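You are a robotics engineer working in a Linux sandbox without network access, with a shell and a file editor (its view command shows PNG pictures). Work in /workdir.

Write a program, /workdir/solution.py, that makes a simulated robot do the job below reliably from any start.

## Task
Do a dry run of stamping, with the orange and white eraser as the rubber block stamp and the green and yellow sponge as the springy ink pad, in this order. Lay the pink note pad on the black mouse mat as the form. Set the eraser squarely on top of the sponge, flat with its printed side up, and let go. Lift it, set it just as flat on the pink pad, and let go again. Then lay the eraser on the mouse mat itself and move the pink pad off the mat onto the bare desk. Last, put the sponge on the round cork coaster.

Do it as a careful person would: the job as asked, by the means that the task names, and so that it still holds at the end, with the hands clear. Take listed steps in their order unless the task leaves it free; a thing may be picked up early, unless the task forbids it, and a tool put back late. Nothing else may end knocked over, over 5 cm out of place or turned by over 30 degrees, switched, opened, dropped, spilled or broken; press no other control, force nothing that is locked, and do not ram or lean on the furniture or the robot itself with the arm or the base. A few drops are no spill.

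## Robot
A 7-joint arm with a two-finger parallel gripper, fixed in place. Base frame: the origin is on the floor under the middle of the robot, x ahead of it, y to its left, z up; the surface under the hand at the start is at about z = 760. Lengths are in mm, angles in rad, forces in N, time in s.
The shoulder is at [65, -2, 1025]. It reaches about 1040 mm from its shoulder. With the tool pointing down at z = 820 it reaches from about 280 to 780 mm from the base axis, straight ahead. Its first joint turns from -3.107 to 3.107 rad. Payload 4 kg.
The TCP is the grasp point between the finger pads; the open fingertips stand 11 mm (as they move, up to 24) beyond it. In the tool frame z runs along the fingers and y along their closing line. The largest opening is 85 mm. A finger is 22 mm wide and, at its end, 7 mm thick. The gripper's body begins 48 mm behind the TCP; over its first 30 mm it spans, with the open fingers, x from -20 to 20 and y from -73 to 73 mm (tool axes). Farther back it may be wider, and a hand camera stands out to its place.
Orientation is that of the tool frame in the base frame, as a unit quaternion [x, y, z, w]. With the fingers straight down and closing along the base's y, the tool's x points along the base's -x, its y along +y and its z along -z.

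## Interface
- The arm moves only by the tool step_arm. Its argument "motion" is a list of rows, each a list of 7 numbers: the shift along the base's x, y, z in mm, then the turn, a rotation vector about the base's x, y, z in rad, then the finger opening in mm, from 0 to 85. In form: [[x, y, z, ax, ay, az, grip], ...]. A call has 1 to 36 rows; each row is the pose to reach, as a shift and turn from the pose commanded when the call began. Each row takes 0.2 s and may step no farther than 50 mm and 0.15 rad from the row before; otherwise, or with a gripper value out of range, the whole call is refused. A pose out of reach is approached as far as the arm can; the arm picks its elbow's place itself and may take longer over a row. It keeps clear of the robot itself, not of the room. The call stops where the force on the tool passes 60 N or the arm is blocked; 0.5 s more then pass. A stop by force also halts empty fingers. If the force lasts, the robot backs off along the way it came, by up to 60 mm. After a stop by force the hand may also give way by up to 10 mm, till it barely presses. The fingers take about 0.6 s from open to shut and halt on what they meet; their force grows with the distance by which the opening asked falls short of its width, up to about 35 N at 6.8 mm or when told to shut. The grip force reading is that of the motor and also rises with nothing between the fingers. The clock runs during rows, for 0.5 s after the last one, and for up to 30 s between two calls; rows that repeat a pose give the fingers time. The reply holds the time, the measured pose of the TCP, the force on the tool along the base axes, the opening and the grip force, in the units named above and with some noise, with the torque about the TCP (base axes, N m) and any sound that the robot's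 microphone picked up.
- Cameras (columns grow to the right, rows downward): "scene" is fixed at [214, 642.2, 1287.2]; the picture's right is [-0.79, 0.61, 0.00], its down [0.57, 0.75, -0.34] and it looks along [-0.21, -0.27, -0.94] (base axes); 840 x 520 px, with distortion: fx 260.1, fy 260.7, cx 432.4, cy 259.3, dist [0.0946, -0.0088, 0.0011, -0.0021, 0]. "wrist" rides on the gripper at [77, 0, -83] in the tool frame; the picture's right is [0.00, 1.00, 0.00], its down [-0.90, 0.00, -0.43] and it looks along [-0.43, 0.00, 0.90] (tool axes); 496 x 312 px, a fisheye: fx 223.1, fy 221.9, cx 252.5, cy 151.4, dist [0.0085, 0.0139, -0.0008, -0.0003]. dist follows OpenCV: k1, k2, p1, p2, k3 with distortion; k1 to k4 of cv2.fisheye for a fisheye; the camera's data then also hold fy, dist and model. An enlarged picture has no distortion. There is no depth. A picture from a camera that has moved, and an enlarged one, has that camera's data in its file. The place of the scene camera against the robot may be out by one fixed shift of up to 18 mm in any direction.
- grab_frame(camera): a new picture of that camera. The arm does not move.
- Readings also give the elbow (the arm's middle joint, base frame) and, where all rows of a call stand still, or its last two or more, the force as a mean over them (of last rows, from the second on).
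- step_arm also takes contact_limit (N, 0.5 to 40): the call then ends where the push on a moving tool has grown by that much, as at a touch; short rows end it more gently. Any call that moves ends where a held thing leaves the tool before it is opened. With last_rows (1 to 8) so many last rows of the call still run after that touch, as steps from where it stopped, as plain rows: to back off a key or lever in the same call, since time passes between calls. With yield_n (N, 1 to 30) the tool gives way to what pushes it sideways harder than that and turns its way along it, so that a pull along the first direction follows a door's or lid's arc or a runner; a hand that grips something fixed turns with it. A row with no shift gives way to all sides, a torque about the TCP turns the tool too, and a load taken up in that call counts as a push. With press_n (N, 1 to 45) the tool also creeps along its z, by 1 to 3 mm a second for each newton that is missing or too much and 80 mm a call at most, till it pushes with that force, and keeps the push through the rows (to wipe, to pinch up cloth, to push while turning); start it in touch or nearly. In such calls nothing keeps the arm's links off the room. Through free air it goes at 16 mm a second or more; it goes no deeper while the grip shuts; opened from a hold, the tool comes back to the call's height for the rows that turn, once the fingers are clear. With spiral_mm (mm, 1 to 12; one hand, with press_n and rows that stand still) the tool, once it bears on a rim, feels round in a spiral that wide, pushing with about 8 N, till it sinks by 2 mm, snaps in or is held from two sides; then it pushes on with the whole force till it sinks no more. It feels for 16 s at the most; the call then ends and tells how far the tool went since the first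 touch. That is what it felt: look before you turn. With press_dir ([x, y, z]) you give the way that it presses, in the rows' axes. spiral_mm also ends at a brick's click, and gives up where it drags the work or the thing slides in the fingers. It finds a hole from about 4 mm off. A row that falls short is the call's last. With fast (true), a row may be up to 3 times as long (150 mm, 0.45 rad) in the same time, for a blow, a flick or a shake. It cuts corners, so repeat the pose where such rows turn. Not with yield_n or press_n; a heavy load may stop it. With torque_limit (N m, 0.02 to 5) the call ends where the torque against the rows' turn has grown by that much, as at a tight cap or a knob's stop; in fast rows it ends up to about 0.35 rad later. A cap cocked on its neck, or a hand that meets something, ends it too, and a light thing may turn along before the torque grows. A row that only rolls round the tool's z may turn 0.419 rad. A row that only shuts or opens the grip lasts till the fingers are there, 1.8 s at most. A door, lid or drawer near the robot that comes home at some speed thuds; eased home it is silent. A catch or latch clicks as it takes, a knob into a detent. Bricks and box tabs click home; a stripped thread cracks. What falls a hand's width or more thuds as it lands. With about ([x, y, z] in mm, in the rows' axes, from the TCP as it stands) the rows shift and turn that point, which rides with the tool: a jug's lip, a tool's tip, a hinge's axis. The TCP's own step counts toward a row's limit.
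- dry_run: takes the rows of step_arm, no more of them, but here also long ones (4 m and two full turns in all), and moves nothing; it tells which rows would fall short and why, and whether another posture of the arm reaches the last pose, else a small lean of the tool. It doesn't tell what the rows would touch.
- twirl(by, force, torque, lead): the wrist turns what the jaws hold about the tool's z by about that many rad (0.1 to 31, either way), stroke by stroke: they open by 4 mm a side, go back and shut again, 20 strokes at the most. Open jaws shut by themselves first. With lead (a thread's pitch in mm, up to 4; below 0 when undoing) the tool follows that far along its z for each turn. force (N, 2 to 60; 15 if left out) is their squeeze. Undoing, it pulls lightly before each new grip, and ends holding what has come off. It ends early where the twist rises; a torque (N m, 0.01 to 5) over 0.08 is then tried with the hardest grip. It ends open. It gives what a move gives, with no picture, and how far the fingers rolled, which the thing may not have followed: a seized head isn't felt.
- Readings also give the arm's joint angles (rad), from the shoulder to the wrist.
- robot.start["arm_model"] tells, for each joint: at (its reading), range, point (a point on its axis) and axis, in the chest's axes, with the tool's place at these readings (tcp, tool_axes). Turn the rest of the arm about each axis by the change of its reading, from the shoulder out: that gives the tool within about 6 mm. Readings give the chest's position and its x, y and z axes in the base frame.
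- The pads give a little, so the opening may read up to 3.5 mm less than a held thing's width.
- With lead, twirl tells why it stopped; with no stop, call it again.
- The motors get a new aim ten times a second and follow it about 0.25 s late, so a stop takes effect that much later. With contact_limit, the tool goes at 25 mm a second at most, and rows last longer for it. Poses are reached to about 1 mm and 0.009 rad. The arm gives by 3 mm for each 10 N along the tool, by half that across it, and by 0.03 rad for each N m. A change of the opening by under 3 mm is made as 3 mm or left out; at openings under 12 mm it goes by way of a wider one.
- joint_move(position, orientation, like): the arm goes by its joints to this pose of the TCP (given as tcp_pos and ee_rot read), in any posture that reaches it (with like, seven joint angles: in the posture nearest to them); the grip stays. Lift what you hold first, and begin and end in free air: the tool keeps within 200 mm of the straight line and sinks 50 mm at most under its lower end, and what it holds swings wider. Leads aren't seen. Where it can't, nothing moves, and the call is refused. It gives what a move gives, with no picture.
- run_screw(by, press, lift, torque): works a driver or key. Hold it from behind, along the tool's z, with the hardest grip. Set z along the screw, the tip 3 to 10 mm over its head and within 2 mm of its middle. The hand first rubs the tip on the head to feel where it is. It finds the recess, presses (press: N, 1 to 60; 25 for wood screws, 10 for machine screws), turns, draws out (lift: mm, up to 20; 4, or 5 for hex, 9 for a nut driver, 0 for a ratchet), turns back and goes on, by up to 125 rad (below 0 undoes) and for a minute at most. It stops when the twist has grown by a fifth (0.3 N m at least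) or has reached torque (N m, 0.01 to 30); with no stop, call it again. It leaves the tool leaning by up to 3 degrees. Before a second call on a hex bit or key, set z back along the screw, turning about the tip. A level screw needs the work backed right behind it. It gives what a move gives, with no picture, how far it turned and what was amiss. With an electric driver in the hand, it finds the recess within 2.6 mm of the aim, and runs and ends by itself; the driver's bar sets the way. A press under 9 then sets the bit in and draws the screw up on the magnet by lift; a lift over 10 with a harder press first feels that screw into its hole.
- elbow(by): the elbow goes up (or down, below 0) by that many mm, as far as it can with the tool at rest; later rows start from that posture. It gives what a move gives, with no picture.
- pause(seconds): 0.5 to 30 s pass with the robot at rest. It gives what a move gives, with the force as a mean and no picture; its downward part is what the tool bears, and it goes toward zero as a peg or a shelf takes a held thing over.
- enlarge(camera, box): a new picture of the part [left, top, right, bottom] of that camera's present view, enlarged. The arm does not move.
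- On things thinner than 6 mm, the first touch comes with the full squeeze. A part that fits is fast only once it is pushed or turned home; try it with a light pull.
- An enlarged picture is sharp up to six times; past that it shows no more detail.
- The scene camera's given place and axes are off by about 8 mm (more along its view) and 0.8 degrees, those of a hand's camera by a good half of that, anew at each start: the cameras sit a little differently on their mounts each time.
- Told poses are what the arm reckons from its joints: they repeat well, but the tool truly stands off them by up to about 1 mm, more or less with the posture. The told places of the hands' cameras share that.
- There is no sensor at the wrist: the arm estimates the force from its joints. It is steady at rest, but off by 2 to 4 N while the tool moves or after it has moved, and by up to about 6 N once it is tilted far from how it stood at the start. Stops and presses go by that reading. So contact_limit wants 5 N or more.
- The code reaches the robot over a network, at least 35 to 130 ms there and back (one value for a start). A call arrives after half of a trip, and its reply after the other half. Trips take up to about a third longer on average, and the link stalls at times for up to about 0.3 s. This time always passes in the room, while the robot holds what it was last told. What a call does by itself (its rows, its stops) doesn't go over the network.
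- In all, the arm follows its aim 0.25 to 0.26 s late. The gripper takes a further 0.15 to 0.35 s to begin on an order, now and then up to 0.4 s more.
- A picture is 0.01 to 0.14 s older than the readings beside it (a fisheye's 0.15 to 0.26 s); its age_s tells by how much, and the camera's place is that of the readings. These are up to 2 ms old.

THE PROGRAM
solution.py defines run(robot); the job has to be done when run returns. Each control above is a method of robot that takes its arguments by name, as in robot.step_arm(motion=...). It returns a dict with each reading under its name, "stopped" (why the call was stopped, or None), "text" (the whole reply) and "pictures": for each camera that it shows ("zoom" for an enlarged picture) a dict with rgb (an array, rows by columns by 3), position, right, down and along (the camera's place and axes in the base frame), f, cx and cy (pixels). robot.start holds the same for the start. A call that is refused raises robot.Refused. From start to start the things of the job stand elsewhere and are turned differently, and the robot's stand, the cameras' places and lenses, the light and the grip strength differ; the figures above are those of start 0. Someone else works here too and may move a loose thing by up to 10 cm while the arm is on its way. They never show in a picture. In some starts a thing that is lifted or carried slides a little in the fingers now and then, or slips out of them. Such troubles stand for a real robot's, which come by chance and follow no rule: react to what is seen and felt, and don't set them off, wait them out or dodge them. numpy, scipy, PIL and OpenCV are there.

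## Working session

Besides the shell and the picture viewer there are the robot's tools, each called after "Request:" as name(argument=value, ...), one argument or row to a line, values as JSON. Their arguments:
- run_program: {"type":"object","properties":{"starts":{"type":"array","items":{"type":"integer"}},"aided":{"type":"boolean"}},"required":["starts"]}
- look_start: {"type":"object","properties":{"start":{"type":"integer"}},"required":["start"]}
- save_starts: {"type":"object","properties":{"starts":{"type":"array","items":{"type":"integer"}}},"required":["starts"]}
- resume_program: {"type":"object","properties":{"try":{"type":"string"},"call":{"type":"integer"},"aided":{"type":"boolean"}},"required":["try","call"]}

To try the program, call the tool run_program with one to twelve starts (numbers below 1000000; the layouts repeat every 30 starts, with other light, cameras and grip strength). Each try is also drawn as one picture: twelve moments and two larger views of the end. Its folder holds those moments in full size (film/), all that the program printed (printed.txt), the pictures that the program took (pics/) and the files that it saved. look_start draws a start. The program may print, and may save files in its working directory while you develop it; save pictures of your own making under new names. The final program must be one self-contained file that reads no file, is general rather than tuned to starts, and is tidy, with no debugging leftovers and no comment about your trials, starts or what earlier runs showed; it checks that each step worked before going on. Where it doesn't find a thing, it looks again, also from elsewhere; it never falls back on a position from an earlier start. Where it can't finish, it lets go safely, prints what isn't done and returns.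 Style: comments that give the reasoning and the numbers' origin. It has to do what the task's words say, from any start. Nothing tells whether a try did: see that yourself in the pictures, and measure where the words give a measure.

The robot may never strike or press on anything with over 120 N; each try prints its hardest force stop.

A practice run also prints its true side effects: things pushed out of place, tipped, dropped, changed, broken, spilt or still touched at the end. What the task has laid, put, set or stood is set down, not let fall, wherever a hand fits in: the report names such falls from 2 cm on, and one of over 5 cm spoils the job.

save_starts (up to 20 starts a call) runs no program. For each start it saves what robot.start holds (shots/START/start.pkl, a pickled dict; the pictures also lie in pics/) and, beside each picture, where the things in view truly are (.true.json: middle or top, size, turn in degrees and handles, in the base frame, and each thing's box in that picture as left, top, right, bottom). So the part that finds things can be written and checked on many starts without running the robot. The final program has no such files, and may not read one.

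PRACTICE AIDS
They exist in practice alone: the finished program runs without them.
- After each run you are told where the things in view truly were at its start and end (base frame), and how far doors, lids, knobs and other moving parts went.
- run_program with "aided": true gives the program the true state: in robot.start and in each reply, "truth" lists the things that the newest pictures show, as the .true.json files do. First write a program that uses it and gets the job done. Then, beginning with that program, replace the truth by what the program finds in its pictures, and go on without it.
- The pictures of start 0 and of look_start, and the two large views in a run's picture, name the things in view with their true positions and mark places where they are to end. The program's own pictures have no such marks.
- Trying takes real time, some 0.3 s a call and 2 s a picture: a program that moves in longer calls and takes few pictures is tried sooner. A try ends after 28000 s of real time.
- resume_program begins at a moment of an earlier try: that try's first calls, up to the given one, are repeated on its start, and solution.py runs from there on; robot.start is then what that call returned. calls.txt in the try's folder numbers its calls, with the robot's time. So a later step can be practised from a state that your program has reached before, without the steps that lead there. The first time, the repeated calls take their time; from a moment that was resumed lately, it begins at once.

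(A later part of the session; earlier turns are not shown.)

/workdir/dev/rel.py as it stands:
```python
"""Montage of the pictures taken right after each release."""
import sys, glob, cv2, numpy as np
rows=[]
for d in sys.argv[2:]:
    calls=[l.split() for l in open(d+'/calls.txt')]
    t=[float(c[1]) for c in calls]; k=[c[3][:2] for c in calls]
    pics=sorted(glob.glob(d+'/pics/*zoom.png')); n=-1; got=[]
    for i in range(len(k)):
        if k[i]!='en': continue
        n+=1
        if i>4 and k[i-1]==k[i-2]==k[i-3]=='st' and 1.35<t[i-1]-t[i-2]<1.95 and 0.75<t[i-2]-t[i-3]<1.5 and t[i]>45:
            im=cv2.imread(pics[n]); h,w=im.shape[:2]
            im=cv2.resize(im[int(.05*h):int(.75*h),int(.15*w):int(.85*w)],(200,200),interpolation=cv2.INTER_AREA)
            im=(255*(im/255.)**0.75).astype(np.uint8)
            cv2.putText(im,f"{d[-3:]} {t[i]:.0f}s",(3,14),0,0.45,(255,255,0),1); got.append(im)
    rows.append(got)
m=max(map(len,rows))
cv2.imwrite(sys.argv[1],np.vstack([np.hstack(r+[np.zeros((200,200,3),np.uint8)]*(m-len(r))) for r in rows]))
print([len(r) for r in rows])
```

Request:
run_program(
  starts=[112,113,114,115,116,117,118,119,120,121,122,123],
)

```text
start 112: the program ran to its end; ended at 254 s after 150 calls; force stops 0; side effects: none; picture: runs/018_start112/film.png
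truly, at the start (base frame, mm): sticky notes middle [445.0, 50.0, 765.0], turned -90.0 degrees; mouse mat middle [571.0, -193.0, 761.0], turned -91.0 degrees; eraser middle [428.0, 311.0, 766.0], turned 34.0 degrees; sponge middle [640.0, -250.0, 779.0]; plywood desk top [700.0, -50.0, 760.0], turned -90.0 degrees; coaster middle [478.0, 510.0, 763.0], turned -96.0 degrees; computer glass door middle [699.0, -381.0, 996.0], turned to 0.0 degrees (shut 0.0, open 48.0); right mouse button middle [568.0, -131.0, 789.0], slid to -0.0 (shut 0.0, open 1.0); computer mouse middle [535.0, -119.0, 783.0], turned -90.0 degrees; left mouse button middle [566.0, -101.0, 789.0], slid to -0.0 (shut 0.0, open 1.0); monitor power button middle [765.0, -134.0, 945.0], slid to -0.0 (shut 0.0, open 2.0); number pad enter key middle [520.0, -3.0, 786.0], slid to -0.0 (shut 0.0, open 4.0); intake fan middle [565.0, -560.0, 865.0], turned to -0.0 degrees (shut 0.0, open 360.0); number pad plus key middle [558.0, -3.0, 788.0], slid to -0.0 (shut 0.0, open 4.0); number pad minus key middle [586.0, -2.0, 790.0], slid to -0.0 (shut 0.0, open 4.0); number pad dot key middle [510.0, 16.0, 785.0], slid to -0.0 (shut 0.0, open 4.0)
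truly, at the end (base frame, mm): sticky notes middle [447.0, 46.0, 765.0], turned -90.0 degrees; mouse mat middle [572.0, -193.0, 761.0], turned -91.0 degrees; eraser middle [565.0, -231.0, 769.0], turned 90.0 degrees; sponge middle [478.0, 508.0, 782.0]; plywood desk top [700.0, -50.0, 760.0], turned -90.0 degrees; coaster middle [478.0, 510.0, 763.0], turned -96.0 degrees; right mouse button middle [568.0, -131.0, 789.0], slid to -0.0 (shut 0.0, open 1.0); scroll wheel middle [567.0, -116.0, 786.0], turned to -0.0 degrees (shut 0.0, open 360.0); computer mouse middle [535.0, -119.0, 783.0], turned -90.0 degrees; left mouse button middle [566.0, -101.0, 789.0], slid to -0.0 (shut 0.0, open 1.0); forward thumb button middle [544.0, -87.0, 784.0], slid to -0.0 (shut 0.0, open 1.0); number pad plus key middle [558.0, -3.0, 788.0], slid to -0.0 (shut 0.0, open 4.0); number pad enter key middle [520.0, -3.0, 786.0], slid to -0.0 (shut 0.0, open 4.0); number pad minus key middle [586.0, -2.0, 790.0], slid to -0.0 (shut 0.0, open 4.0); lock key middle [610.0, -2.0, 791.0], slid to -0.0 (shut 0.0, open 4.0); monitor power button middle [765.0, -134.0, 945.0], slid to -0.0 (shut 0.0, open 2.0)
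truly, parts that move: computer glass door turns from 0 (shut) to 48 (open) degrees: 0 at the start, 0 to 0 on the way, 0 at the end; right mouse button slides from 0 (shut) to 1 (open) mm: -0 at the start, -0 to -0 on the way, -0 at the end; left mouse button slides from 0 (shut) to 1 (open) mm: -0 at the start, -0 to -0 on the way, -0 at the end; monitor power button slides from 0 (shut) to 2 (open) mm: -0 at the start, -0 to -0 on the way, -0 at the end; number pad enter key slides from 0 (shut) to 4 (open) mm: -0 at the start, -0 to -0 on the way, -0 at the end; intake fan turns from 0 (shut) to 360 (open) degrees: -0 at the start, -0 to -0 on the way, -0 at the end; number pad plus key slides from 0 (shut) to 4 (open) mm: -0 at the start, -0 to -0 on the way, -0 at the end; number pad minus key slides from 0 (shut) to 4 (open) mm: -0 at the start, -0 to -0 on the way, -0 at the end
Mishap: stopped in row 8: the held thing left the tool; the commanded pose is now the measured one
Mishap: something is in the way above the sponge
Done.

start 113: the program ran to its end; ended at 233 s after 136 calls; force stops 0; side effects: none; picture: runs/018_start113/film.png
truly, at the start (base frame, mm): sticky notes middle [314.0, 456.0, 765.0], turned -45.0 degrees; mouse mat middle [575.0, 374.0, 761.0], turned -46.0 degrees; eraser middle [211.0, 546.0, 766.0], turned -136.0 degrees; sponge middle [665.0, 382.0, 779.0]; plywood desk top [565.0, 566.0, 760.0], turned -45.0 degrees; coaster middle [77.0, 866.0, 763.0], turned -136.0 degrees; computer mouse middle [497.0, 400.0, 783.0], turned -45.0 degrees; right mouse button middle [529.0, 415.0, 789.0], slid to -0.0 (shut 0.0, open 1.0); scroll wheel middle [518.0, 425.0, 786.0], turned to -0.0 degrees (shut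 0.0, open 360.0); left mouse button middle [507.0, 435.0, 789.0], slid to -0.0 (shut 0.0, open 1.0); number pad enter key middle [405.0, 472.0, 786.0], slid to -0.0 (shut 0.0, open 4.0); number pad dot key middle [384.0, 478.0, 785.0], slid to -0.0 (shut 0.0, open 4.0); number pad three key middle [398.0, 492.0, 786.0], slid to -0.0 (shut 0.0, open 4.0); number pad plus key middle [431.0, 499.0, 788.0], slid to -0.0 (shut 0.0, open 4.0); number pad zero key middle [364.0, 498.0, 785.0], slid to -0.0 (shut 0.0, open 4.0); number pad six key middle [411.0, 505.0, 787.0], slid to -0.0 (shut 0.0, open 4.0)
truly, at the end (base frame, mm): sticky notes middle [321.0, 453.0, 765.0], turned -45.0 degrees; mouse mat middle [576.0, 374.0, 761.0], turned -46.0 degrees; eraser middle [600.0, 342.0, 769.0], turned 135.0 degrees; sponge middle [81.0, 866.0, 782.0]; plywood desk top [565.0, 566.0, 760.0], turned -45.0 degrees; coaster middle [77.0, 866.0, 763.0], turned -136.0 degrees; right mouse button middle [529.0, 415.0, 789.0], slid to -0.0 (shut 0.0, open 1.0); scroll wheel middle [518.0, 425.0, 786.0], turned to -0.0 degrees (shut 0.0, open 360.0); computer mouse middle [498.0, 400.0, 783.0], turned -45.0 degrees; left mouse button middle [507.0, 435.0, 789.0], slid to -0.0 (shut 0.0, open 1.0); forward thumb button middle [481.0, 429.0, 784.0], slid to -0.0 (shut 0.0, open 1.0); number pad enter key middle [405.0, 472.0, 786.0], slid to -0.0 (shut 0.0, open 4.0); number pad plus key middle [431.0, 499.0, 788.0], slid to -0.0 (shut 0.0, open 4.0); number pad minus key middle [451.0, 519.0, 790.0], slid to -0.0 (shut 0.0, open 4.0); lock key middle [468.0, 537.0, 791.0], slid to -0.0 (shut 0.0, open 4.0); computer glass door middle [799.0, 331.0, 996.0], turned to 0.0 degrees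 (shut 0.0, open 48.0)
truly, parts that move: right mouse button slides from 0 (shut) to 1 (open) mm: -0 at the start, -0 to -0 on the way, -0 at the end; scroll wheel turns from 0 (shut) to 360 (open) degrees: -0 at the start, -0 to -0 on the way, -0 at the end; left mouse button slides from 0 (shut) to 1 (open) mm: -0 at the start, -0 to -0 on the way, -0 at the end; number pad enter key slides from 0 (shut) to 4 (open) mm: -0 at the start, -0 to -0 on the way, -0 at the end; number pad dot key slides from 0 (shut) to 4 (open) mm: -0 at the start, -0 to -0 on the way, -0 at the end; number pad three key slides from 0 (shut) to 4 (open) mm: -0 at the start, -0 to -0 on the way, -0 at the end; number pad plus key slides from 0 (shut) to 4 (open) mm: -0 at the start, -0 to -0 on the way, -0 at the end; number pad zero key slides from 0 (shut) to 4 (open) mm: -0 at the start, -0 to -0 on the way, -0 at the end
Mishap: the eraser is no longer where it was
Done.

start 114: the program ran to its end; ended at 216 s after 125 calls; force stops 0; side effects: none; picture: runs/018_start114/film.png
truly, at the start (base frame, mm): sticky notes middle [315.0, 315.0, 765.0], turned -45.0 degrees; mouse mat middle [575.0, 233.0, 761.0], turned -46.0 degrees; eraser middle [176.0, 422.0, 766.0], turned -156.0 degrees; sponge middle [665.0, 241.0, 779.0]; plywood desk top [566.0, 424.0, 760.0], turned -45.0 degrees; coaster middle [60.0, 675.0, 763.0], turned -45.0 degrees; space key middle [192.0, 525.0, 785.0], slid to -0.0 (shut 0.0, open 4.0); alt key middle [141.0, 575.0, 785.0], slid to -0.0 (shut 0.0, open 4.0); v key middle [190.0, 554.0, 786.0], slid to -0.0 (shut 0.0, open 4.0); b key middle [204.0, 540.0, 786.0], slid to -0.0 (shut 0.0, open 4.0); c key middle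 [177.0, 567.0, 786.0], slid to -0.0 (shut 0.0, open 4.0); n key middle [218.0, 527.0, 786.0], slid to -0.0 (shut 0.0, open 4.0); sys key middle [124.0, 592.0, 785.0], slid to -0.0 (shut 0.0, open 4.0); x key middle [163.0, 580.0, 786.0], slid to -0.0 (shut 0.0, open 4.0); m key middle [231.0, 514.0, 786.0], slid to -0.0 (shut 0.0, open 4.0); second alt key middle [243.0, 475.0, 785.0], slid to -0.0 (shut 0.0, open 4.0)
truly, at the end (base frame, mm): sticky notes middle [245.0, 385.0, 765.0], turned -45.0 degrees; mouse mat middle [576.0, 233.0, 761.0], turned -46.0 degrees; eraser middle [619.0, 179.0, 769.0], turned -44.0 degrees; sponge middle [60.0, 678.0, 782.0]; plywood desk top [566.0, 424.0, 760.0], turned -45.0 degrees; coaster middle [60.0, 675.0, 763.0], turned -45.0 degrees; right mouse button middle [529.0, 274.0, 789.0], slid to -0.0 (shut 0.0, open 1.0); scroll wheel middle [518.0, 284.0, 786.0], turned to -0.0 degrees (shut 0.0, open 360.0); computer mouse middle [498.0, 258.0, 783.0], turned -45.0 degrees; left mouse button middle [507.0, 294.0, 789.0], slid to -0.0 (shut 0.0, open 1.0); forward thumb button middle [481.0, 288.0, 784.0], slid to -0.0 (shut 0.0, open 1.0); computer glass door middle [799.0, 190.0, 996.0], turned to 0.0 degrees (shut 0.0, open 48.0); number pad plus key middle [431.0, 358.0, 788.0], slid to -0.0 (shut 0.0, open 4.0); number pad enter key middle [405.0, 330.0, 786.0], slid to -0.0 (shut 0.0, open 4.0); number pad minus key middle [451.0, 378.0, 790.0], slid to -0.0 (shut 0.0, open 4.0); lock key middle [468.0, 395.0, 791.0], slid to -0.0 (shut 0.0, open 4.0)
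truly, parts that move: space key slides from 0 (shut) to 4 (open) mm: -0 at the start, -0 to -0 on the way, -0 at the end; alt key slides from 0 (shut) to 4 (open) mm: -0 at the start, -0 to -0 on the way, -0 at the end; v key slides from 0 (shut) to 4 (open) mm: -0 at the start, -0 to -0 on the way, -0 at the end; b key slides from 0 (shut) to 4 (open) mm: -0 at the start, -0 to -0 on the way, -0 at the end; c key slides from 0 (shut) to 4 (open) mm: -0 at the start, -0 to -0 on the way, -0 at the end; n key slides from 0 (shut) to 4 (open) mm: -0 at the start, -0 to -0 on the way, -0 at the end; sys key slides from 0 (shut) to 4 (open) mm: -0 at the start, -0 to -0 on the way, -0 at the end; x key slides from 0 (shut) to 4 (open) mm: -0 at the start, -0 to -0 on the way, -0 at the end
Done.

start 115: the program ran to its end; ended at 215 s after 129 calls; force stops 0; side effects: none; picture: runs/018_start115/film.png
truly, at the start (base frame, mm): sticky notes middle [350.0, 421.0, 765.0], turned -45.0 degrees; mouse mat middle [611.0, 339.0, 761.0], turned -46.0 degrees; eraser middle [262.0, 484.0, 766.0], turned 10.0 degrees; sponge middle [700.0, 347.0, 779.0]; plywood desk top [601.0, 531.0, 760.0], turned -45.0 degrees; coaster middle [56.0, 769.0, 763.0], turned -48.0 degrees; number pad dot key middle [420.0, 443.0, 785.0], slid to -0.0 (shut 0.0, open 4.0); number pad zero key middle [399.0, 463.0, 785.0], slid to -0.0 (shut 0.0, open 4.0); right key middle [376.0, 486.0, 785.0], slid to -0.0 (shut 0.0, open 4.0); number pad enter key middle [440.0, 436.0, 786.0], slid to -0.0 (shut 0.0, open 4.0); down key middle [362.0, 500.0, 785.0], slid to -0.0 (shut 0.0, open 4.0); number pad three key middle [433.0, 457.0, 786.0], slid to -0.0 (shut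 0.0, open 4.0); number pad two key middle [419.0, 470.0, 786.0], slid to -0.0 (shut 0.0, open 4.0); number pad one key middle [406.0, 483.0, 786.0], slid to -0.0 (shut 0.0, open 4.0); left key middle [348.0, 513.0, 785.0], slid to -0.0 (shut 0.0, open 4.0); up key middle [375.0, 513.0, 786.0], slid to -0.0 (shut 0.0, open 4.0)
truly, at the end (base frame, mm): sticky notes middle [354.0, 419.0, 765.0], turned -45.0 degrees; mouse mat middle [611.0, 339.0, 761.0], turned -46.0 degrees; eraser middle [633.0, 309.0, 769.0], turned -45.0 degrees; sponge middle [57.0, 770.0, 782.0]; plywood desk top [601.0, 531.0, 760.0], turned -45.0 degrees; coaster middle [55.0, 769.0, 763.0], turned -48.0 degrees; right mouse button middle [565.0, 380.0, 789.0], slid to -0.0 (shut 0.0, open 1.0); scroll wheel middle [553.0, 390.0, 786.0], turned to -0.0 degrees (shut 0.0, open 360.0); computer mouse middle [533.0, 365.0, 783.0], turned -45.0 degrees; left mouse button middle [542.0, 400.0, 789.0], slid to -0.0 (shut 0.0, open 1.0); back thumb button middle [506.0, 382.0, 784.0], slid to -0.0 (shut 0.0, open 1.0); forward thumb button middle [517.0, 394.0, 784.0], slid to -0.0 (shut 0.0, open 1.0); number pad enter key middle [440.0, 436.0, 786.0], slid to -0.0 (shut 0.0, open 4.0); number pad plus key middle [467.0, 464.0, 788.0], slid to -0.0 (shut 0.0, open 4.0); number pad minus key middle [487.0, 484.0, 790.0], slid to -0.0 (shut 0.0, open 4.0); lock key middle [504.0, 501.0, 791.0], slid to -0.0 (shut 0.0, open 4.0)
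truly, parts that move: number pad dot key slides from 0 (shut) to 4 (open) mm: -0 at the start, -0 to -0 on the way, -0 at the end; number pad zero key slides from 0 (shut) to 4 (open) mm: -0 at the start, -0 to -0 on the way, -0 at the end; right key slides from 0 (shut) to 4 (open) mm: -0 at the start, -0 to -0 on the way, -0 at the end; number pad enter key slides from 0 (shut) to 4 (open) mm: -0 at the start, -0 to -0 on the way, -0 at the end; down key slides from 0 (shut) to 4 (open) mm: -0 at the start, -0 to -0 on the way, -0 at the end; number pad three key slides from 0 (shut) to 4 (open) mm: -0 at the start, -0 to -0 on the way, -0 at the end; number pad two key slides from 0 (shut) to 4 (open) mm: -0 at the start, -0 to -0 on the way, -0 at the end; number pad one key slides from 0 (shut) to 4 (open) mm: -0 at the start, -0 to -0 on the way, -0 at the end
Done.

start 116: the program ran to its end; ended at 256 s after 158 calls; force stops 0; side effects: none; picture: runs/018_start116/film.png
truly, at the start (base frame, mm): sticky notes middle [315.0, 315.0, 765.0], turned -45.0 degrees; mouse mat middle [575.0, 233.0, 761.0], turned -46.0 degrees; eraser middle [242.0, 373.0, 766.0], turned 147.0 degrees; sponge middle [665.0, 241.0, 779.0]; plywood desk top [566.0, 424.0, 760.0], turned -45.0 degrees; coaster middle [150.0, 789.0, 763.0], turned 137.0 degrees; menu key middle [277.0, 442.0, 785.0], slid to -0.0 (shut 0.0, open 4.0); fn key middle [260.0, 459.0, 785.0], slid to -0.0 (shut 0.0, open 4.0); second ctrl key middle [294.0, 425.0, 785.0], slid to -0.0 (shut 0.0, open 4.0); second alt key middle [243.0, 475.0, 785.0], slid to -0.0 (shut 0.0, open 4.0); left key middle [313.0, 407.0, 785.0], slid to -0.0 (shut 0.0, open 4.0); second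 shift key middle [297.0, 449.0, 786.0], slid to -0.0 (shut 0.0, open 4.0); slash key middle [272.0, 474.0, 786.0], slid to -0.0 (shut 0.0, open 4.0); dot key middle [258.0, 487.0, 786.0], slid to -0.0 (shut 0.0, open 4.0); down key middle [327.0, 394.0, 785.0], slid to -0.0 (shut 0.0, open 4.0); comma key middle [245.0, 500.0, 786.0], slid to -0.0 (shut 0.0, open 4.0)
truly, at the end (base frame, mm): sticky notes middle [321.0, 315.0, 765.0], turned -45.0 degrees; mouse mat middle [576.0, 233.0, 761.0], turned -46.0 degrees; eraser middle [601.0, 198.0, 769.0], turned -45.0 degrees; sponge middle [157.0, 790.0, 782.0]; plywood desk top [566.0, 424.0, 760.0], turned -45.0 degrees; coaster middle [149.0, 789.0, 763.0], turned 136.0 degrees; right mouse button middle [530.0, 274.0, 789.0], slid to -0.0 (shut 0.0, open 1.0); scroll wheel middle [518.0, 284.0, 786.0], turned to -0.0 degrees (shut 0.0, open 360.0); computer mouse middle [498.0, 259.0, 783.0], turned -45.0 degrees; left mouse button middle [507.0, 294.0, 789.0], slid to -0.0 (shut 0.0, open 1.0); forward thumb button middle [481.0, 288.0, 784.0], slid to -0.0 (shut 0.0, open 1.0); number pad plus key middle [431.0, 358.0, 788.0], slid to -0.0 (shut 0.0, open 4.0); number pad enter key middle [405.0, 330.0, 786.0], slid to -0.0 (shut 0.0, open 4.0); number pad minus key middle [451.0, 378.0, 790.0], slid to -0.0 (shut 0.0, open 4.0); lock key middle [468.0, 395.0, 791.0], slid to -0.0 (shut 0.0, open 4.0); computer glass door middle [799.0, 190.0, 996.0], turned to 0.0 degrees (shut 0.0, open 48.0)
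truly, parts that move: menu key slides from 0 (shut) to 4 (open) mm: -0 at the start, -0 to -0 on the way, -0 at the end; fn key slides from 0 (shut) to 4 (open) mm: -0 at the start, -0 to -0 on the way, -0 at the end; second ctrl key slides from 0 (shut) to 4 (open) mm: -0 at the start, -0 to -0 on the way, -0 at the end; second alt key slides from 0 (shut) to 4 (open) mm: -0 at the start, -0 to -0 on the way, -0 at the end; left key slides from 0 (shut) to 4 (open) mm: -0 at the start, -0 to -0 on the way, -0 at the end; second shift key slides from 0 (shut) to 4 (open) mm: -0 at the start, -0 to -0 on the way, -0 at the end; slash key slides from 0 (shut) to 4 (open) mm: -0 at the start, -0 to -0 on the way, -0 at the end; dot key slides from 0 (shut) to 4 (open) mm: -0 at the start, -0 to -0 on the way, -0 at the end
Mishap: stopped in row 21: the held thing left the tool; the commanded pose is now the measured one
Mishap: stopped in row 2: the held thing left the tool; the commanded pose is now the measured one
Done.

start 117: the program ran to its end; ended at 219 s after 127 calls; force stops 0; side effects: none; picture: runs/018_start117/film.png
truly, at the start (base frame, mm): sticky notes middle [350.0, 421.0, 765.0], turned -45.0 degrees; mouse mat middle [611.0, 339.0, 761.0], turned -46.0 degrees; eraser middle [287.0, 479.0, 766.0], turned 66.0 degrees; sponge middle [700.0, 346.0, 779.0]; plywood desk top [601.0, 530.0, 760.0], turned -45.0 degrees; coaster middle [144.0, 861.0, 763.0], turned 39.0 degrees; fn key middle [296.0, 564.0, 785.0], slid to -0.0 (shut 0.0, open 4.0); menu key middle [313.0, 548.0, 785.0], slid to -0.0 (shut 0.0, open 4.0); second alt key middle [279.0, 581.0, 785.0], slid to -0.0 (shut 0.0, open 4.0); second ctrl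 key middle [330.0, 531.0, 785.0], slid to -0.0 (shut 0.0, open 4.0); left key middle [349.0, 513.0, 785.0], slid to -0.0 (shut 0.0, open 4.0); slash key middle [307.0, 580.0, 786.0], slid to -0.0 (shut 0.0, open 4.0); down key middle [362.0, 499.0, 785.0], slid to -0.0 (shut 0.0, open 4.0); second shift key middle [333.0, 555.0, 786.0], slid to -0.0 (shut 0.0, open 4.0); dot key middle [294.0, 593.0, 786.0], slid to -0.0 (shut 0.0, open 4.0); comma key middle [280.0, 606.0, 786.0], slid to -0.0 (shut 0.0, open 4.0)
truly, at the end (base frame, mm): sticky notes middle [354.0, 418.0, 765.0], turned -44.0 degrees; mouse mat middle [611.0, 339.0, 761.0], turned -46.0 degrees; eraser middle [636.0, 307.0, 769.0], turned 135.0 degrees; sponge middle [153.0, 864.0, 782.0]; plywood desk top [601.0, 530.0, 760.0], turned -45.0 degrees; coaster middle [144.0, 861.0, 763.0], turned 39.0 degrees; right mouse button middle [565.0, 380.0, 789.0], slid to -0.0 (shut 0.0, open 1.0); scroll wheel middle [554.0, 390.0, 786.0], turned to -0.0 degrees (shut 0.0, open 360.0); computer mouse middle [533.0, 364.0, 783.0], turned -45.0 degrees; left mouse button middle [542.0, 400.0, 789.0], slid to -0.0 (shut 0.0, open 1.0); forward thumb button middle [517.0, 394.0, 784.0], slid to -0.0 (shut 0.0, open 1.0); number pad enter key middle [440.0, 436.0, 786.0], slid to -0.0 (shut 0.0, open 4.0); number pad plus key middle [467.0, 463.0, 788.0], slid to -0.0 (shut 0.0, open 4.0); number pad minus key middle [487.0, 484.0, 790.0], slid to -0.0 (shut 0.0, open 4.0); lock key middle [504.0, 501.0, 791.0], slid to -0.0 (shut 0.0, open 4.0); monitor power button middle [706.0, 517.0, 945.0], slid to -0.0 (shut 0.0, open 2.0)
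truly, parts that move: fn key slides from 0 (shut) to 4 (open) mm: -0 at the start, -0 to -0 on the way, -0 at the end; menu key slides from 0 (shut) to 4 (open) mm: -0 at the start, -0 to -0 on the way, -0 at the end; second alt key slides from 0 (shut) to 4 (open) mm: -0 at the start, -0 to -0 on the way, -0 at the end; second ctrl key slides from 0 (shut) to 4 (open) mm: -0 at the start, -0 to -0 on the way, -0 at the end; left key slides from 0 (shut) to 4 (open) mm: -0 at the start, -0 to -0 on the way, -0 at the end; slash key slides from 0 (shut) to 4 (open) mm: -0 at the start, -0 to -0 on the way, -0 at the end; down key slides from 0 (shut) to 4 (open) mm: -0 at the start, -0 to -0 on the way, -0 at the end; second shift key slides from 0 (shut) to 4 (open) mm: -0 at the start, -0 to -0 on the way, -0 at the end
Done.

start 118: the program ran to its end; ended at 239 s after 139 calls; force stops 0; side effects: none; picture: runs/018_start118/film.png
truly, at the start (base frame, mm): sticky notes middle [315.0, 385.0, 765.0], turned -45.0 degrees; mouse mat middle [575.0, 304.0, 761.0], turned -46.0 degrees; eraser middle [99.0, 577.0, 766.0], turned 86.0 degrees; sponge middle [665.0, 311.0, 779.0]; plywood desk top [565.0, 495.0, 760.0], turned -45.0 degrees; coaster middle [16.0, 725.0, 763.0], turned 156.0 degrees; alt key middle [141.0, 646.0, 785.0], slid to -0.0 (shut 0.0, open 4.0); sys key middle [124.0, 663.0, 785.0], slid to -0.0 (shut 0.0, open 4.0); ctrl key middle [107.0, 679.0, 785.0], slid to -0.0 (shut 0.0, open 4.0); space key middle [192.0, 596.0, 785.0], slid to -0.0 (shut 0.0, open 4.0); z key middle [149.0, 665.0, 786.0], slid to -0.0 (shut 0.0, open 4.0); x key middle [163.0, 651.0, 786.0], slid to -0.0 (shut 0.0, open 4.0);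 shift key middle [127.0, 686.0, 786.0], slid to -0.0 (shut 0.0, open 4.0); c key middle [177.0, 638.0, 786.0], slid to -0.0 (shut 0.0, open 4.0); v key middle [190.0, 625.0, 786.0], slid to -0.0 (shut 0.0, open 4.0); b key middle [204.0, 611.0, 786.0], slid to -0.0 (shut 0.0, open 4.0)
truly, at the end (base frame, mm): sticky notes middle [239.0, 462.0, 765.0], turned -44.0 degrees; mouse mat middle [576.0, 303.0, 761.0], turned -46.0 degrees; eraser middle [615.0, 259.0, 769.0], turned 136.0 degrees; sponge middle [17.0, 726.0, 782.0]; plywood desk top [565.0, 495.0, 760.0], turned -45.0 degrees; coaster middle [16.0, 725.0, 763.0], turned 156.0 degrees; right mouse button middle [529.0, 345.0, 789.0], slid to -0.0 (shut 0.0, open 1.0); scroll wheel middle [518.0, 354.0, 786.0], turned to -0.0 degrees (shut 0.0, open 360.0); computer mouse middle [498.0, 329.0, 783.0], turned -45.0 degrees; left mouse button middle [507.0, 364.0, 789.0], slid to -0.0 (shut 0.0, open 1.0); forward thumb button middle [481.0, 358.0, 784.0], slid to -0.0 (shut 0.0, open 1.0); computer glass door middle [799.0, 260.0, 996.0], turned to 0.0 degrees (shut 0.0, open 48.0); number pad plus key middle [431.0, 428.0, 788.0], slid to -0.0 (shut 0.0, open 4.0); number pad enter key middle [405.0, 401.0, 786.0], slid to -0.0 (shut 0.0, open 4.0); monitor power button middle [671.0, 482.0, 945.0], slid to -0.0 (shut 0.0, open 2.0); number pad minus key middle [451.0, 449.0, 790.0], slid to -0.0 (shut 0.0, open 4.0)
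truly, parts that move: alt key slides from 0 (shut) to 4 (open) mm: -0 at the start, -0 to -0 on the way, -0 at the end; sys key slides from 0 (shut) to 4 (open) mm: -0 at the start, -0 to -0 on the way, -0 at the end; ctrl key slides from 0 (shut) to 4 (open) mm: -0 at the start, -0 to -0 on the way, -0 at the end; space key slides from 0 (shut) to 4 (open) mm: -0 at the start, -0 to -0 on the way, -0 at the end; z key slides from 0 (shut) to 4 (open) mm: -0 at the start, -0 to -0 on the way, -0 at the end; x key slides from 0 (shut) to 4 (open) mm: -0 at the start, -0 to -0 on the way, -0 at the end; shift key slides from 0 (shut) to 4 (open) mm: -0 at the start, -0 to -0 on the way, -0 at the end; c key slides from 0 (shut) to 4 (open) mm: -0 at the start, -0 to -0 on the way, -0 at the end
Mishap: the note pad is no longer where it was
Done.

start 119: the program ran to its end; ended at 219 s after 129 calls; force stops 0; side effects: none; picture: runs/018_start119/film.png
truly, at the start (base frame, mm): sticky notes middle [314.0, 456.0, 765.0], turned -45.0 degrees; mouse mat middle [575.0, 374.0, 761.0], turned -46.0 degrees; eraser middle [178.0, 563.0, 766.0], turned -39.0 degrees; sponge middle [665.0, 382.0, 779.0]; plywood desk top [565.0, 566.0, 760.0], turned -45.0 degrees; coaster middle [78.0, 873.0, 763.0], turned 44.0 degrees; second alt key middle [243.0, 617.0, 785.0], slid to -0.0 (shut 0.0, open 4.0); fn key middle [260.0, 600.0, 785.0], slid to -0.0 (shut 0.0, open 4.0); menu key middle [277.0, 583.0, 785.0], slid to -0.0 (shut 0.0, open 4.0); space key middle [192.0, 667.0, 785.0], slid to -0.0 (shut 0.0, open 4.0); second ctrl key middle [294.0, 567.0, 785.0], slid to -0.0 (shut 0.0, open 4.0); dot key middle [258.0, 629.0, 786.0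], slid to -0.0 (shut 0.0, open 4.0); comma key middle [245.0, 642.0, 786.0], slid to -0.0 (shut 0.0, open 4.0); slash key middle [272.0, 615.0, 786.0], slid to -0.0 (shut 0.0, open 4.0); left key middle [313.0, 548.0, 785.0], slid to -0.0 (shut 0.0, open 4.0); m key middle [231.0, 655.0, 786.0], slid to -0.0 (shut 0.0, open 4.0)
truly, at the end (base frame, mm): sticky notes middle [185.0, 587.0, 765.0], turned -45.0 degrees; mouse mat middle [576.0, 374.0, 761.0], turned -46.0 degrees; eraser middle [603.0, 341.0, 769.0], turned -45.0 degrees; sponge middle [85.0, 876.0, 782.0]; plywood desk top [565.0, 566.0, 760.0], turned -45.0 degrees; coaster middle [78.0, 873.0, 763.0], turned 43.0 degrees; right mouse button middle [529.0, 415.0, 789.0], slid to -0.0 (shut 0.0, open 1.0); scroll wheel middle [518.0, 425.0, 786.0], turned to -0.0 degrees (shut 0.0, open 360.0); computer mouse middle [498.0, 400.0, 783.0], turned -45.0 degrees; left mouse button middle [507.0, 435.0, 789.0], slid to -0.0 (shut 0.0, open 1.0); forward thumb button middle [481.0, 429.0, 784.0], slid to -0.0 (shut 0.0, open 1.0); number pad enter key middle [405.0, 472.0, 786.0], slid to -0.0 (shut 0.0, open 4.0); number pad plus key middle [431.0, 499.0, 788.0], slid to -0.0 (shut 0.0, open 4.0); number pad minus key middle [451.0, 519.0, 790.0], slid to -0.0 (shut 0.0, open 4.0); computer glass door middle [799.0, 331.0, 996.0], turned to 0.0 degrees (shut 0.0, open 48.0); lock key middle [468.0, 537.0, 791.0], slid to -0.0 (shut 0.0, open 4.0)
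truly, parts that move: second alt key slides from 0 (shut) to 4 (open) mm: -0 at the start, -0 to -0 on the way, -0 at the end; fn key slides from 0 (shut) to 4 (open) mm: -0 at the start, -0 to -0 on the way, -0 at the end; menu key slides from 0 (shut) to 4 (open) mm: -0 at the start, -0 to -0 on the way, -0 at the end; space key slides from 0 (shut) to 4 (open) mm: -0 at the start, -0 to -0 on the way, -0 at the end; second ctrl key slides from 0 (shut) to 4 (open) mm: -0 at the start, -0 to -0 on the way, -0 at the end; dot key slides from 0 (shut) to 4 (open) mm: -0 at the start, -0 to -0 on the way, -0 at the end; comma key slides from 0 (shut) to 4 (open) mm: -0 at the start, -0 to -0 on the way, -0 at the end; slash key slides from 0 (shut) to 4 (open) mm: -0 at the start, -0 to -0 on the way, -0 at the end
Done.

start 120: the program ran to its end; ended at 247 s after 135 calls; force stops 0; side effects: none; picture: runs/018_start120/film.png
truly, at the start (base frame, mm): sticky notes middle [315.0, 385.0, 765.0], turned -45.0 degrees; mouse mat middle [575.0, 304.0, 761.0], turned -46.0 degrees; eraser middle [244.0, 437.0, 766.0], turned -136.0 degrees; sponge middle [665.0, 311.0, 779.0]; plywood desk top [565.0, 495.0, 760.0], turned -45.0 degrees; coaster middle [127.0, 839.0, 763.0], turned 56.0 degrees; computer mouse middle [497.0, 329.0, 783.0], turned -45.0 degrees; right mouse button middle [529.0, 345.0, 789.0], slid to -0.0 (shut 0.0, open 1.0); computer glass door middle [799.0, 260.0, 996.0], turned to 0.0 degrees (shut 0.0, open 48.0); left mouse button middle [507.0, 364.0, 789.0], slid to -0.0 (shut 0.0, open 1.0); intake fan middle [831.0, 39.0, 865.0], turned to -0.0 degrees (shut 0.0, open 360.0); headset middle [819.0, 84.0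, 1258.0], turned -45.0 degrees; number pad enter key middle [405.0, 401.0, 786.0], slid to -0.0 (shut 0.0, open 4.0); number pad dot key middle [384.0, 408.0, 785.0], slid to -0.0 (shut 0.0, open 4.0); number pad plus key middle [431.0, 428.0, 788.0], slid to -0.0 (shut 0.0, open 4.0); number pad three key middle [398.0, 421.0, 786.0], slid to -0.0 (shut 0.0, open 4.0)
truly, at the end (base frame, mm): sticky notes middle [320.0, 382.0, 765.0], turned -45.0 degrees; mouse mat middle [576.0, 304.0, 761.0], turned -46.0 degrees; eraser middle [605.0, 272.0, 769.0], turned -44.0 degrees; sponge middle [134.0, 840.0, 782.0]; plywood desk top [565.0, 495.0, 760.0], turned -45.0 degrees; coaster middle [127.0, 839.0, 763.0], turned 56.0 degrees; right mouse button middle [529.0, 345.0, 789.0], slid to -0.0 (shut 0.0, open 1.0); scroll wheel middle [518.0, 355.0, 786.0], turned to -0.0 degrees (shut 0.0, open 360.0); computer mouse middle [498.0, 329.0, 783.0], turned -45.0 degrees; left mouse button middle [507.0, 364.0, 789.0], slid to -0.0 (shut 0.0, open 1.0); forward thumb button middle [481.0, 359.0, 784.0], slid to -0.0 (shut 0.0, open 1.0); number pad plus key middle [431.0, 428.0, 788.0], slid to -0.0 (shut 0.0, open 4.0); number pad enter key middle [405.0, 401.0, 786.0], slid to -0.0 (shut 0.0, open 4.0); number pad minus key middle [451.0, 449.0, 790.0], slid to -0.0 (shut 0.0, open 4.0); computer glass door middle [799.0, 260.0, 996.0], turned to 0.0 degrees (shut 0.0, open 48.0); lock key middle [468.0, 466.0, 791.0], slid to -0.0 (shut 0.0, open 4.0)
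truly, parts that move: right mouse button slides from 0 (shut) to 1 (open) mm: -0 at the start, -0 to -0 on the way, -0 at the end; computer glass door turns from 0 (shut) to 48 (open) degrees: 0 at the start, 0 to 0 on the way, 0 at the end; left mouse button slides from 0 (shut) to 1 (open) mm: -0 at the start, -0 to -0 on the way, -0 at the end; intake fan turns from 0 (shut) to 360 (open) degrees: -0 at the start, -0 to -0 on the way, -0 at the end; number pad enter key slides from 0 (shut) to 4 (open) mm: -0 at the start, -0 to -0 on the way, -0 at the end; number pad dot key slides from 0 (shut) to 4 (open) mm: -0 at the start, -0 to -0 on the way, -0 at the end; number pad plus key slides from 0 (shut) to 4 (open) mm: -0 at the start, -0 to -0 on the way, -0 at the end; number pad three key slides from 0 (shut) to 4 (open) mm: -0 at the start, -0 to -0 on the way, -0 at the end
Mishap: the eraser is no longer where it was
Done.

start 121: the program ran to its end; ended at 254 s after 146 calls; force stops 0; side effects: none; picture: runs/018_start121/film.png
truly, at the start (base frame, mm): sticky notes middle [211.0, 400.0, 765.0], turned 38.0 degrees; mouse mat middle [540.0, 268.0, 761.0], turned -46.0 degrees; eraser middle [133.0, 472.0, 766.0], turned 163.0 degrees; sponge middle [629.0, 276.0, 779.0]; plywood desk top [530.0, 460.0, 760.0], turned -45.0 degrees; coaster middle [194.0, 852.0, 763.0], turned 82.0 degrees; computer mouse middle [462.0, 294.0, 783.0], turned -45.0 degrees; right mouse button middle [494.0, 309.0, 789.0], slid to -0.0 (shut 0.0, open 1.0); scroll wheel middle [483.0, 319.0, 786.0], turned to -0.0 degrees (shut 0.0, open 360.0); left mouse button middle [471.0, 329.0, 789.0], slid to -0.0 (shut 0.0, open 1.0); number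 pad enter key middle [369.0, 366.0, 786.0], slid to -0.0 (shut 0.0, open 4.0); number pad dot key middle [349.0, 372.0, 785.0], slid to -0.0 (shut 0.0, open 4.0); number pad plus key middle [396.0, 393.0, 788.0], slid to -0.0 (shut 0.0, open 4.0); computer glass door middle [764.0, 225.0, 996.0], turned to 0.0 degrees (shut 0.0, open 48.0); number pad three key middle [362.0, 386.0, 786.0], slid to -0.0 (shut 0.0, open 4.0); number pad six key middle [376.0, 399.0, 787.0], slid to -0.0 (shut 0.0, open 4.0)
truly, at the end (base frame, mm): sticky notes middle [283.0, 349.0, 765.0], turned 45.0 degrees; mouse mat middle [540.0, 268.0, 761.0], turned -46.0 degrees; eraser middle [567.0, 237.0, 769.0], turned 135.0 degrees; sponge middle [197.0, 859.0, 782.0]; plywood desk top [530.0, 460.0, 760.0], turned -45.0 degrees; coaster middle [194.0, 852.0, 763.0], turned 82.0 degrees; right mouse button middle [494.0, 310.0, 789.0], slid to -0.0 (shut 0.0, open 1.0); scroll wheel middle [483.0, 319.0, 786.0], turned to -0.0 degrees (shut 0.0, open 360.0); computer mouse middle [462.0, 294.0, 783.0], turned -45.0 degrees; left mouse button middle [471.0, 329.0, 789.0], slid to -0.0 (shut 0.0, open 1.0); forward thumb button middle [446.0, 323.0, 784.0], slid to -0.0 (shut 0.0, open 1.0); number pad plus key middle [396.0, 393.0, 788.0], slid to -0.0 (shut 0.0, open 4.0); number pad enter key middle [369.0, 366.0, 786.0], slid to -0.0 (shut 0.0, open 4.0); number pad minus key middle [416.0, 413.0, 790.0], slid to -0.0 (shut 0.0, open 4.0); lock key middle [433.0, 430.0, 791.0], slid to -0.0 (shut 0.0, open 4.0); computer glass door middle [764.0, 225.0, 996.0], turned to 0.0 degrees (shut 0.0, open 48.0)
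truly, parts that move: right mouse button slides from 0 (shut) to 1 (open) mm: -0 at the start, -0 to -0 on the way, -0 at the end; scroll wheel turns from 0 (shut) to 360 (open) degrees: -0 at the start, -0 to -0 on the way, -0 at the end; left mouse button slides from 0 (shut) to 1 (open) mm: -0 at the start, -0 to -0 on the way, -0 at the end; number pad enter key slides from 0 (shut) to 4 (open) mm: -0 at the start, -0 to -0 on the way, -0 at the end; number pad dot key slides from 0 (shut) to 4 (open) mm: -0 at the start, -0 to -0 on the way, -0 at the end; number pad plus key slides from 0 (shut) to 4 (open) mm: -0 at the start, -0 to -0 on the way, -0 at the end; computer glass door turns from 0 (shut) to 48 (open) degrees: 0 at the start, 0 to 0 on the way, 0 at the end; number pad three key slides from 0 (shut) to 4 (open) mm: -0 at the start, -0 to -0 on the way, -0 at the end
Mishap: stopped in row 10: the held thing left the tool; the commanded pose is now the measured one
Done.

start 122: the program ran to its end; ended at 217 s after 127 calls; force stops 0; side effects: none; picture: runs/018_start122/film.png
truly, at the start (base frame, mm): sticky notes middle [385.0, 386.0, 765.0], turned -45.0 degrees; mouse mat middle [646.0, 304.0, 761.0], turned -46.0 degrees; eraser middle [209.0, 521.0, 766.0], turned -55.0 degrees; sponge middle [735.0, 311.0, 779.0]; plywood desk top [636.0, 495.0, 760.0], turned -45.0 degrees; coaster middle [169.0, 810.0, 763.0], turned -151.0 degrees; intake fan middle [902.0, 39.0, 865.0], turned to -0.0 degrees (shut 0.0, open 360.0); computer mouse middle [568.0, 329.0, 783.0], turned -45.0 degrees; right mouse button middle [600.0, 345.0, 789.0], slid to -0.0 (shut 0.0, open 1.0); computer glass door middle [870.0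, 260.0, 996.0], turned to 0.0 degrees (shut 0.0, open 48.0); left mouse button middle [577.0, 364.0, 789.0], slid to -0.0 (shut 0.0, open 1.0); number pad enter key middle [475.0, 401.0, 786.0], slid to -0.0 (shut 0.0, open 4.0)
truly, at the end (base frame, mm): sticky notes middle [303.0, 472.0, 765.0], turned -45.0 degrees; mouse mat middle [646.0, 304.0, 761.0], turned -46.0 degrees; eraser middle [699.0, 246.0, 769.0], turned -45.0 degrees; sponge middle [175.0, 814.0, 782.0]; plywood desk top [636.0, 495.0, 760.0], turned -45.0 degrees; coaster middle [169.0, 810.0, 763.0], turned -151.0 degrees; right mouse button middle [600.0, 345.0, 789.0], slid to -0.0 (shut 0.0, open 1.0); scroll wheel middle [589.0, 355.0, 786.0], turned to -0.0 degrees (shut 0.0, open 360.0); computer mouse middle [568.0, 329.0, 783.0], turned -45.0 degrees; left mouse button middle [577.0, 364.0, 789.0], slid to -0.0 (shut 0.0, open 1.0); forward thumb button middle [552.0, 359.0, 784.0], slid to -0.0 (shut 0.0, open 1.0); computer glass door middle [870.0, 260.0, 996.0], turned to 0.0 degrees (shut 0.0, open 48.0); number pad plus key middle [502.0, 428.0, 788.0], slid to -0.0 (shut 0.0, open 4.0); number pad enter key middle [475.0, 401.0, 786.0], slid to -0.0 (shut 0.0, open 4.0); number pad minus key middle [522.0, 449.0, 790.0], slid to -0.0 (shut 0.0, open 4.0); lock key middle [539.0, 466.0, 791.0], slid to -0.0 (shut 0.0, open 4.0)
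truly, parts that move: intake fan turns from 0 (shut) to 360 (open) degrees: -0 at the start, -0 to -0 on the way, -0 at the end; right mouse button slides from 0 (shut) to 1 (open) mm: -0 at the start, -0 to -0 on the way, -0 at the end; computer glass door turns from 0 (shut) to 48 (open) degrees: 0 at the start, 0 to 0 on the way, 0 at the end; left mouse button slides from 0 (shut) to 1 (open) mm: -0 at the start, -0 to -0 on the way, -0 at the end; number pad enter key slides from 0 (shut) to 4 (open) mm: -0 at the start, -0 to -0 on the way, -0 at the end; number pad zero key slides from 0 (shut) to 4 (open) mm: -0 at the start, -0 to -0 on the way, -0 at the end; number pad dot key slides from 0 (shut) to 4 (open) mm: -0 at the start, -0 to -0 on the way, -0 at the end; right key slides from 0 (shut) to 4 (open) mm: -0 at the start, -0 to -0 on the way, -0 at the end
Done.

start 123: the program ran to its end; ended at 228 s after 139 calls; force stops 0; side effects: none; picture: runs/018_start123/film.png
truly, at the start (base frame, mm): sticky notes middle [350.0, 350.0, 765.0], turned -45.0 degrees; mouse mat middle [611.0, 268.0, 761.0], turned -46.0 degrees; eraser middle [198.0, 481.0, 766.0], turned -75.0 degrees; sponge middle [700.0, 276.0, 779.0]; plywood desk top [601.0, 460.0, 760.0], turned -45.0 degrees; coaster middle [103.0, 750.0, 763.0], turned -48.0 degrees; second ctrl key middle [330.0, 461.0, 785.0], slid to -0.0 (shut 0.0, open 4.0); left key middle [348.0, 442.0, 785.0], slid to -0.0 (shut 0.0, open 4.0); down key middle [362.0, 429.0, 785.0], slid to -0.0 (shut 0.0, open 4.0); menu key middle [313.0, 477.0, 785.0], slid to -0.0 (shut 0.0, open 4.0); right key middle [376.0, 416.0, 785.0], slid to -0.0 (shut 0.0, open 4.0); fn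 key middle [296.0, 494.0, 785.0], slid to -0.0 (shut 0.0, open 4.0); second shift key middle [333.0, 484.0, 786.0], slid to -0.0 (shut 0.0, open 4.0); up key middle [375.0, 442.0, 786.0], slid to -0.0 (shut 0.0, open 4.0); second alt key middle [279.0, 511.0, 785.0], slid to -0.0 (shut 0.0, open 4.0); number pad zero key middle [399.0, 392.0, 785.0], slid to -0.0 (shut 0.0, open 4.0)
truly, at the end (base frame, mm): sticky notes middle [354.0, 348.0, 765.0], turned -44.0 degrees; mouse mat middle [611.0, 268.0, 761.0], turned -46.0 degrees; eraser middle [635.0, 236.0, 769.0], turned 136.0 degrees; sponge middle [107.0, 749.0, 782.0]; plywood desk top [601.0, 460.0, 760.0], turned -45.0 degrees; coaster middle [103.0, 750.0, 763.0], turned -48.0 degrees; right mouse button middle [565.0, 309.0, 789.0], slid to -0.0 (shut 0.0, open 1.0); scroll wheel middle [553.0, 319.0, 786.0], turned to -0.0 degrees (shut 0.0, open 360.0); computer mouse middle [533.0, 294.0, 783.0], turned -45.0 degrees; left mouse button middle [542.0, 329.0, 789.0], slid to -0.0 (shut 0.0, open 1.0); forward thumb button middle [517.0, 323.0, 784.0], slid to -0.0 (shut 0.0, open 1.0); number pad plus key middle [467.0, 393.0, 788.0], slid to -0.0 (shut 0.0, open 4.0); number pad enter key middle [440.0, 366.0, 786.0], slid to -0.0 (shut 0.0, open 4.0); number pad minus key middle [487.0, 413.0, 790.0], slid to -0.0 (shut 0.0, open 4.0); lock key middle [504.0, 430.0, 791.0], slid to -0.0 (shut 0.0, open 4.0); monitor power button middle [706.0, 447.0, 945.0], slid to -0.0 (shut 0.0, open 2.0)
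truly, parts that move: second ctrl key slides from 0 (shut) to 4 (open) mm: -0 at the start, -0 to -0 on the way, -0 at the end; left key slides from 0 (shut) to 4 (open) mm: -0 at the start, -0 to -0 on the way, -0 at the end; down key slides from 0 (shut) to 4 (open) mm: -0 at the start, -0 to -0 on the way, -0 at the end; menu key slides from 0 (shut) to 4 (open) mm: -0 at the start, -0 to -0 on the way, -0 at the end; right key slides from 0 (shut) to 4 (open) mm: -0 at the start, -0 to -0 on the way, -0 at the end; fn key slides from 0 (shut) to 4 (open) mm: -0 at the start, -0 to -0 on the way, -0 at the end; second shift key slides from 0 (shut) to 4 (open) mm: -0 at the start, -0 to -0 on the way, -0 at the end; up key slides from 0 (shut) to 4 (open) mm: -0 at the start, -0 to -0 on the way, -0 at the end
Mishap: stopped in row 3: the held thing left the tool; the commanded pose is now the measured one
Done.
```

```bash
cd /workdir; sed -i 's/0.75<t\[i-2\]-t\[i-3\]<1.5/0.75<t[i-2]-t[i-3]<2.1/' dev/rel.py; python3 dev/rel.py dev/v.png runs/018_start11[2-7]; python3 dev/rel.py dev/v2.png runs/018_start11[89] runs/018_start12[0-3]; awk '$2>185 {printf "%s:%s:%s ", $1,$2,substr($4,1,2)}' runs/018_start112/calls.txt
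```

```text
[6, 6, 6, 6, 8, 6]
[6, 5, 6, 6, 6, 6]
114:186.5:st 115:187.7:st 116:189.3:st 117:189.3:en 118:192.4:st 119:192.5:en 120:195.0:st 121:195.1:en 122:200.3:st 123:202.1:st 124:206.6:st 125:206.7:en 126:211.6:st 127:211.7:en 128:214.9:st 129:218.3:st 130:218.4:en 131:219.6:st 132:223.6:st 133:224.9:st 134:226.1:st 135:234.0:st 136:235.0:st 137:235.1:en 138:238.2:st 139:238.2:en 140:239.6:st 141:241.9:st 142:243.1:st 143:244.7:st 144:244.8:en 145:247.2:st 146:247.3:en 147:250.8:st 148:250.9:en 149:253.5:st 150:253.6:en 
```

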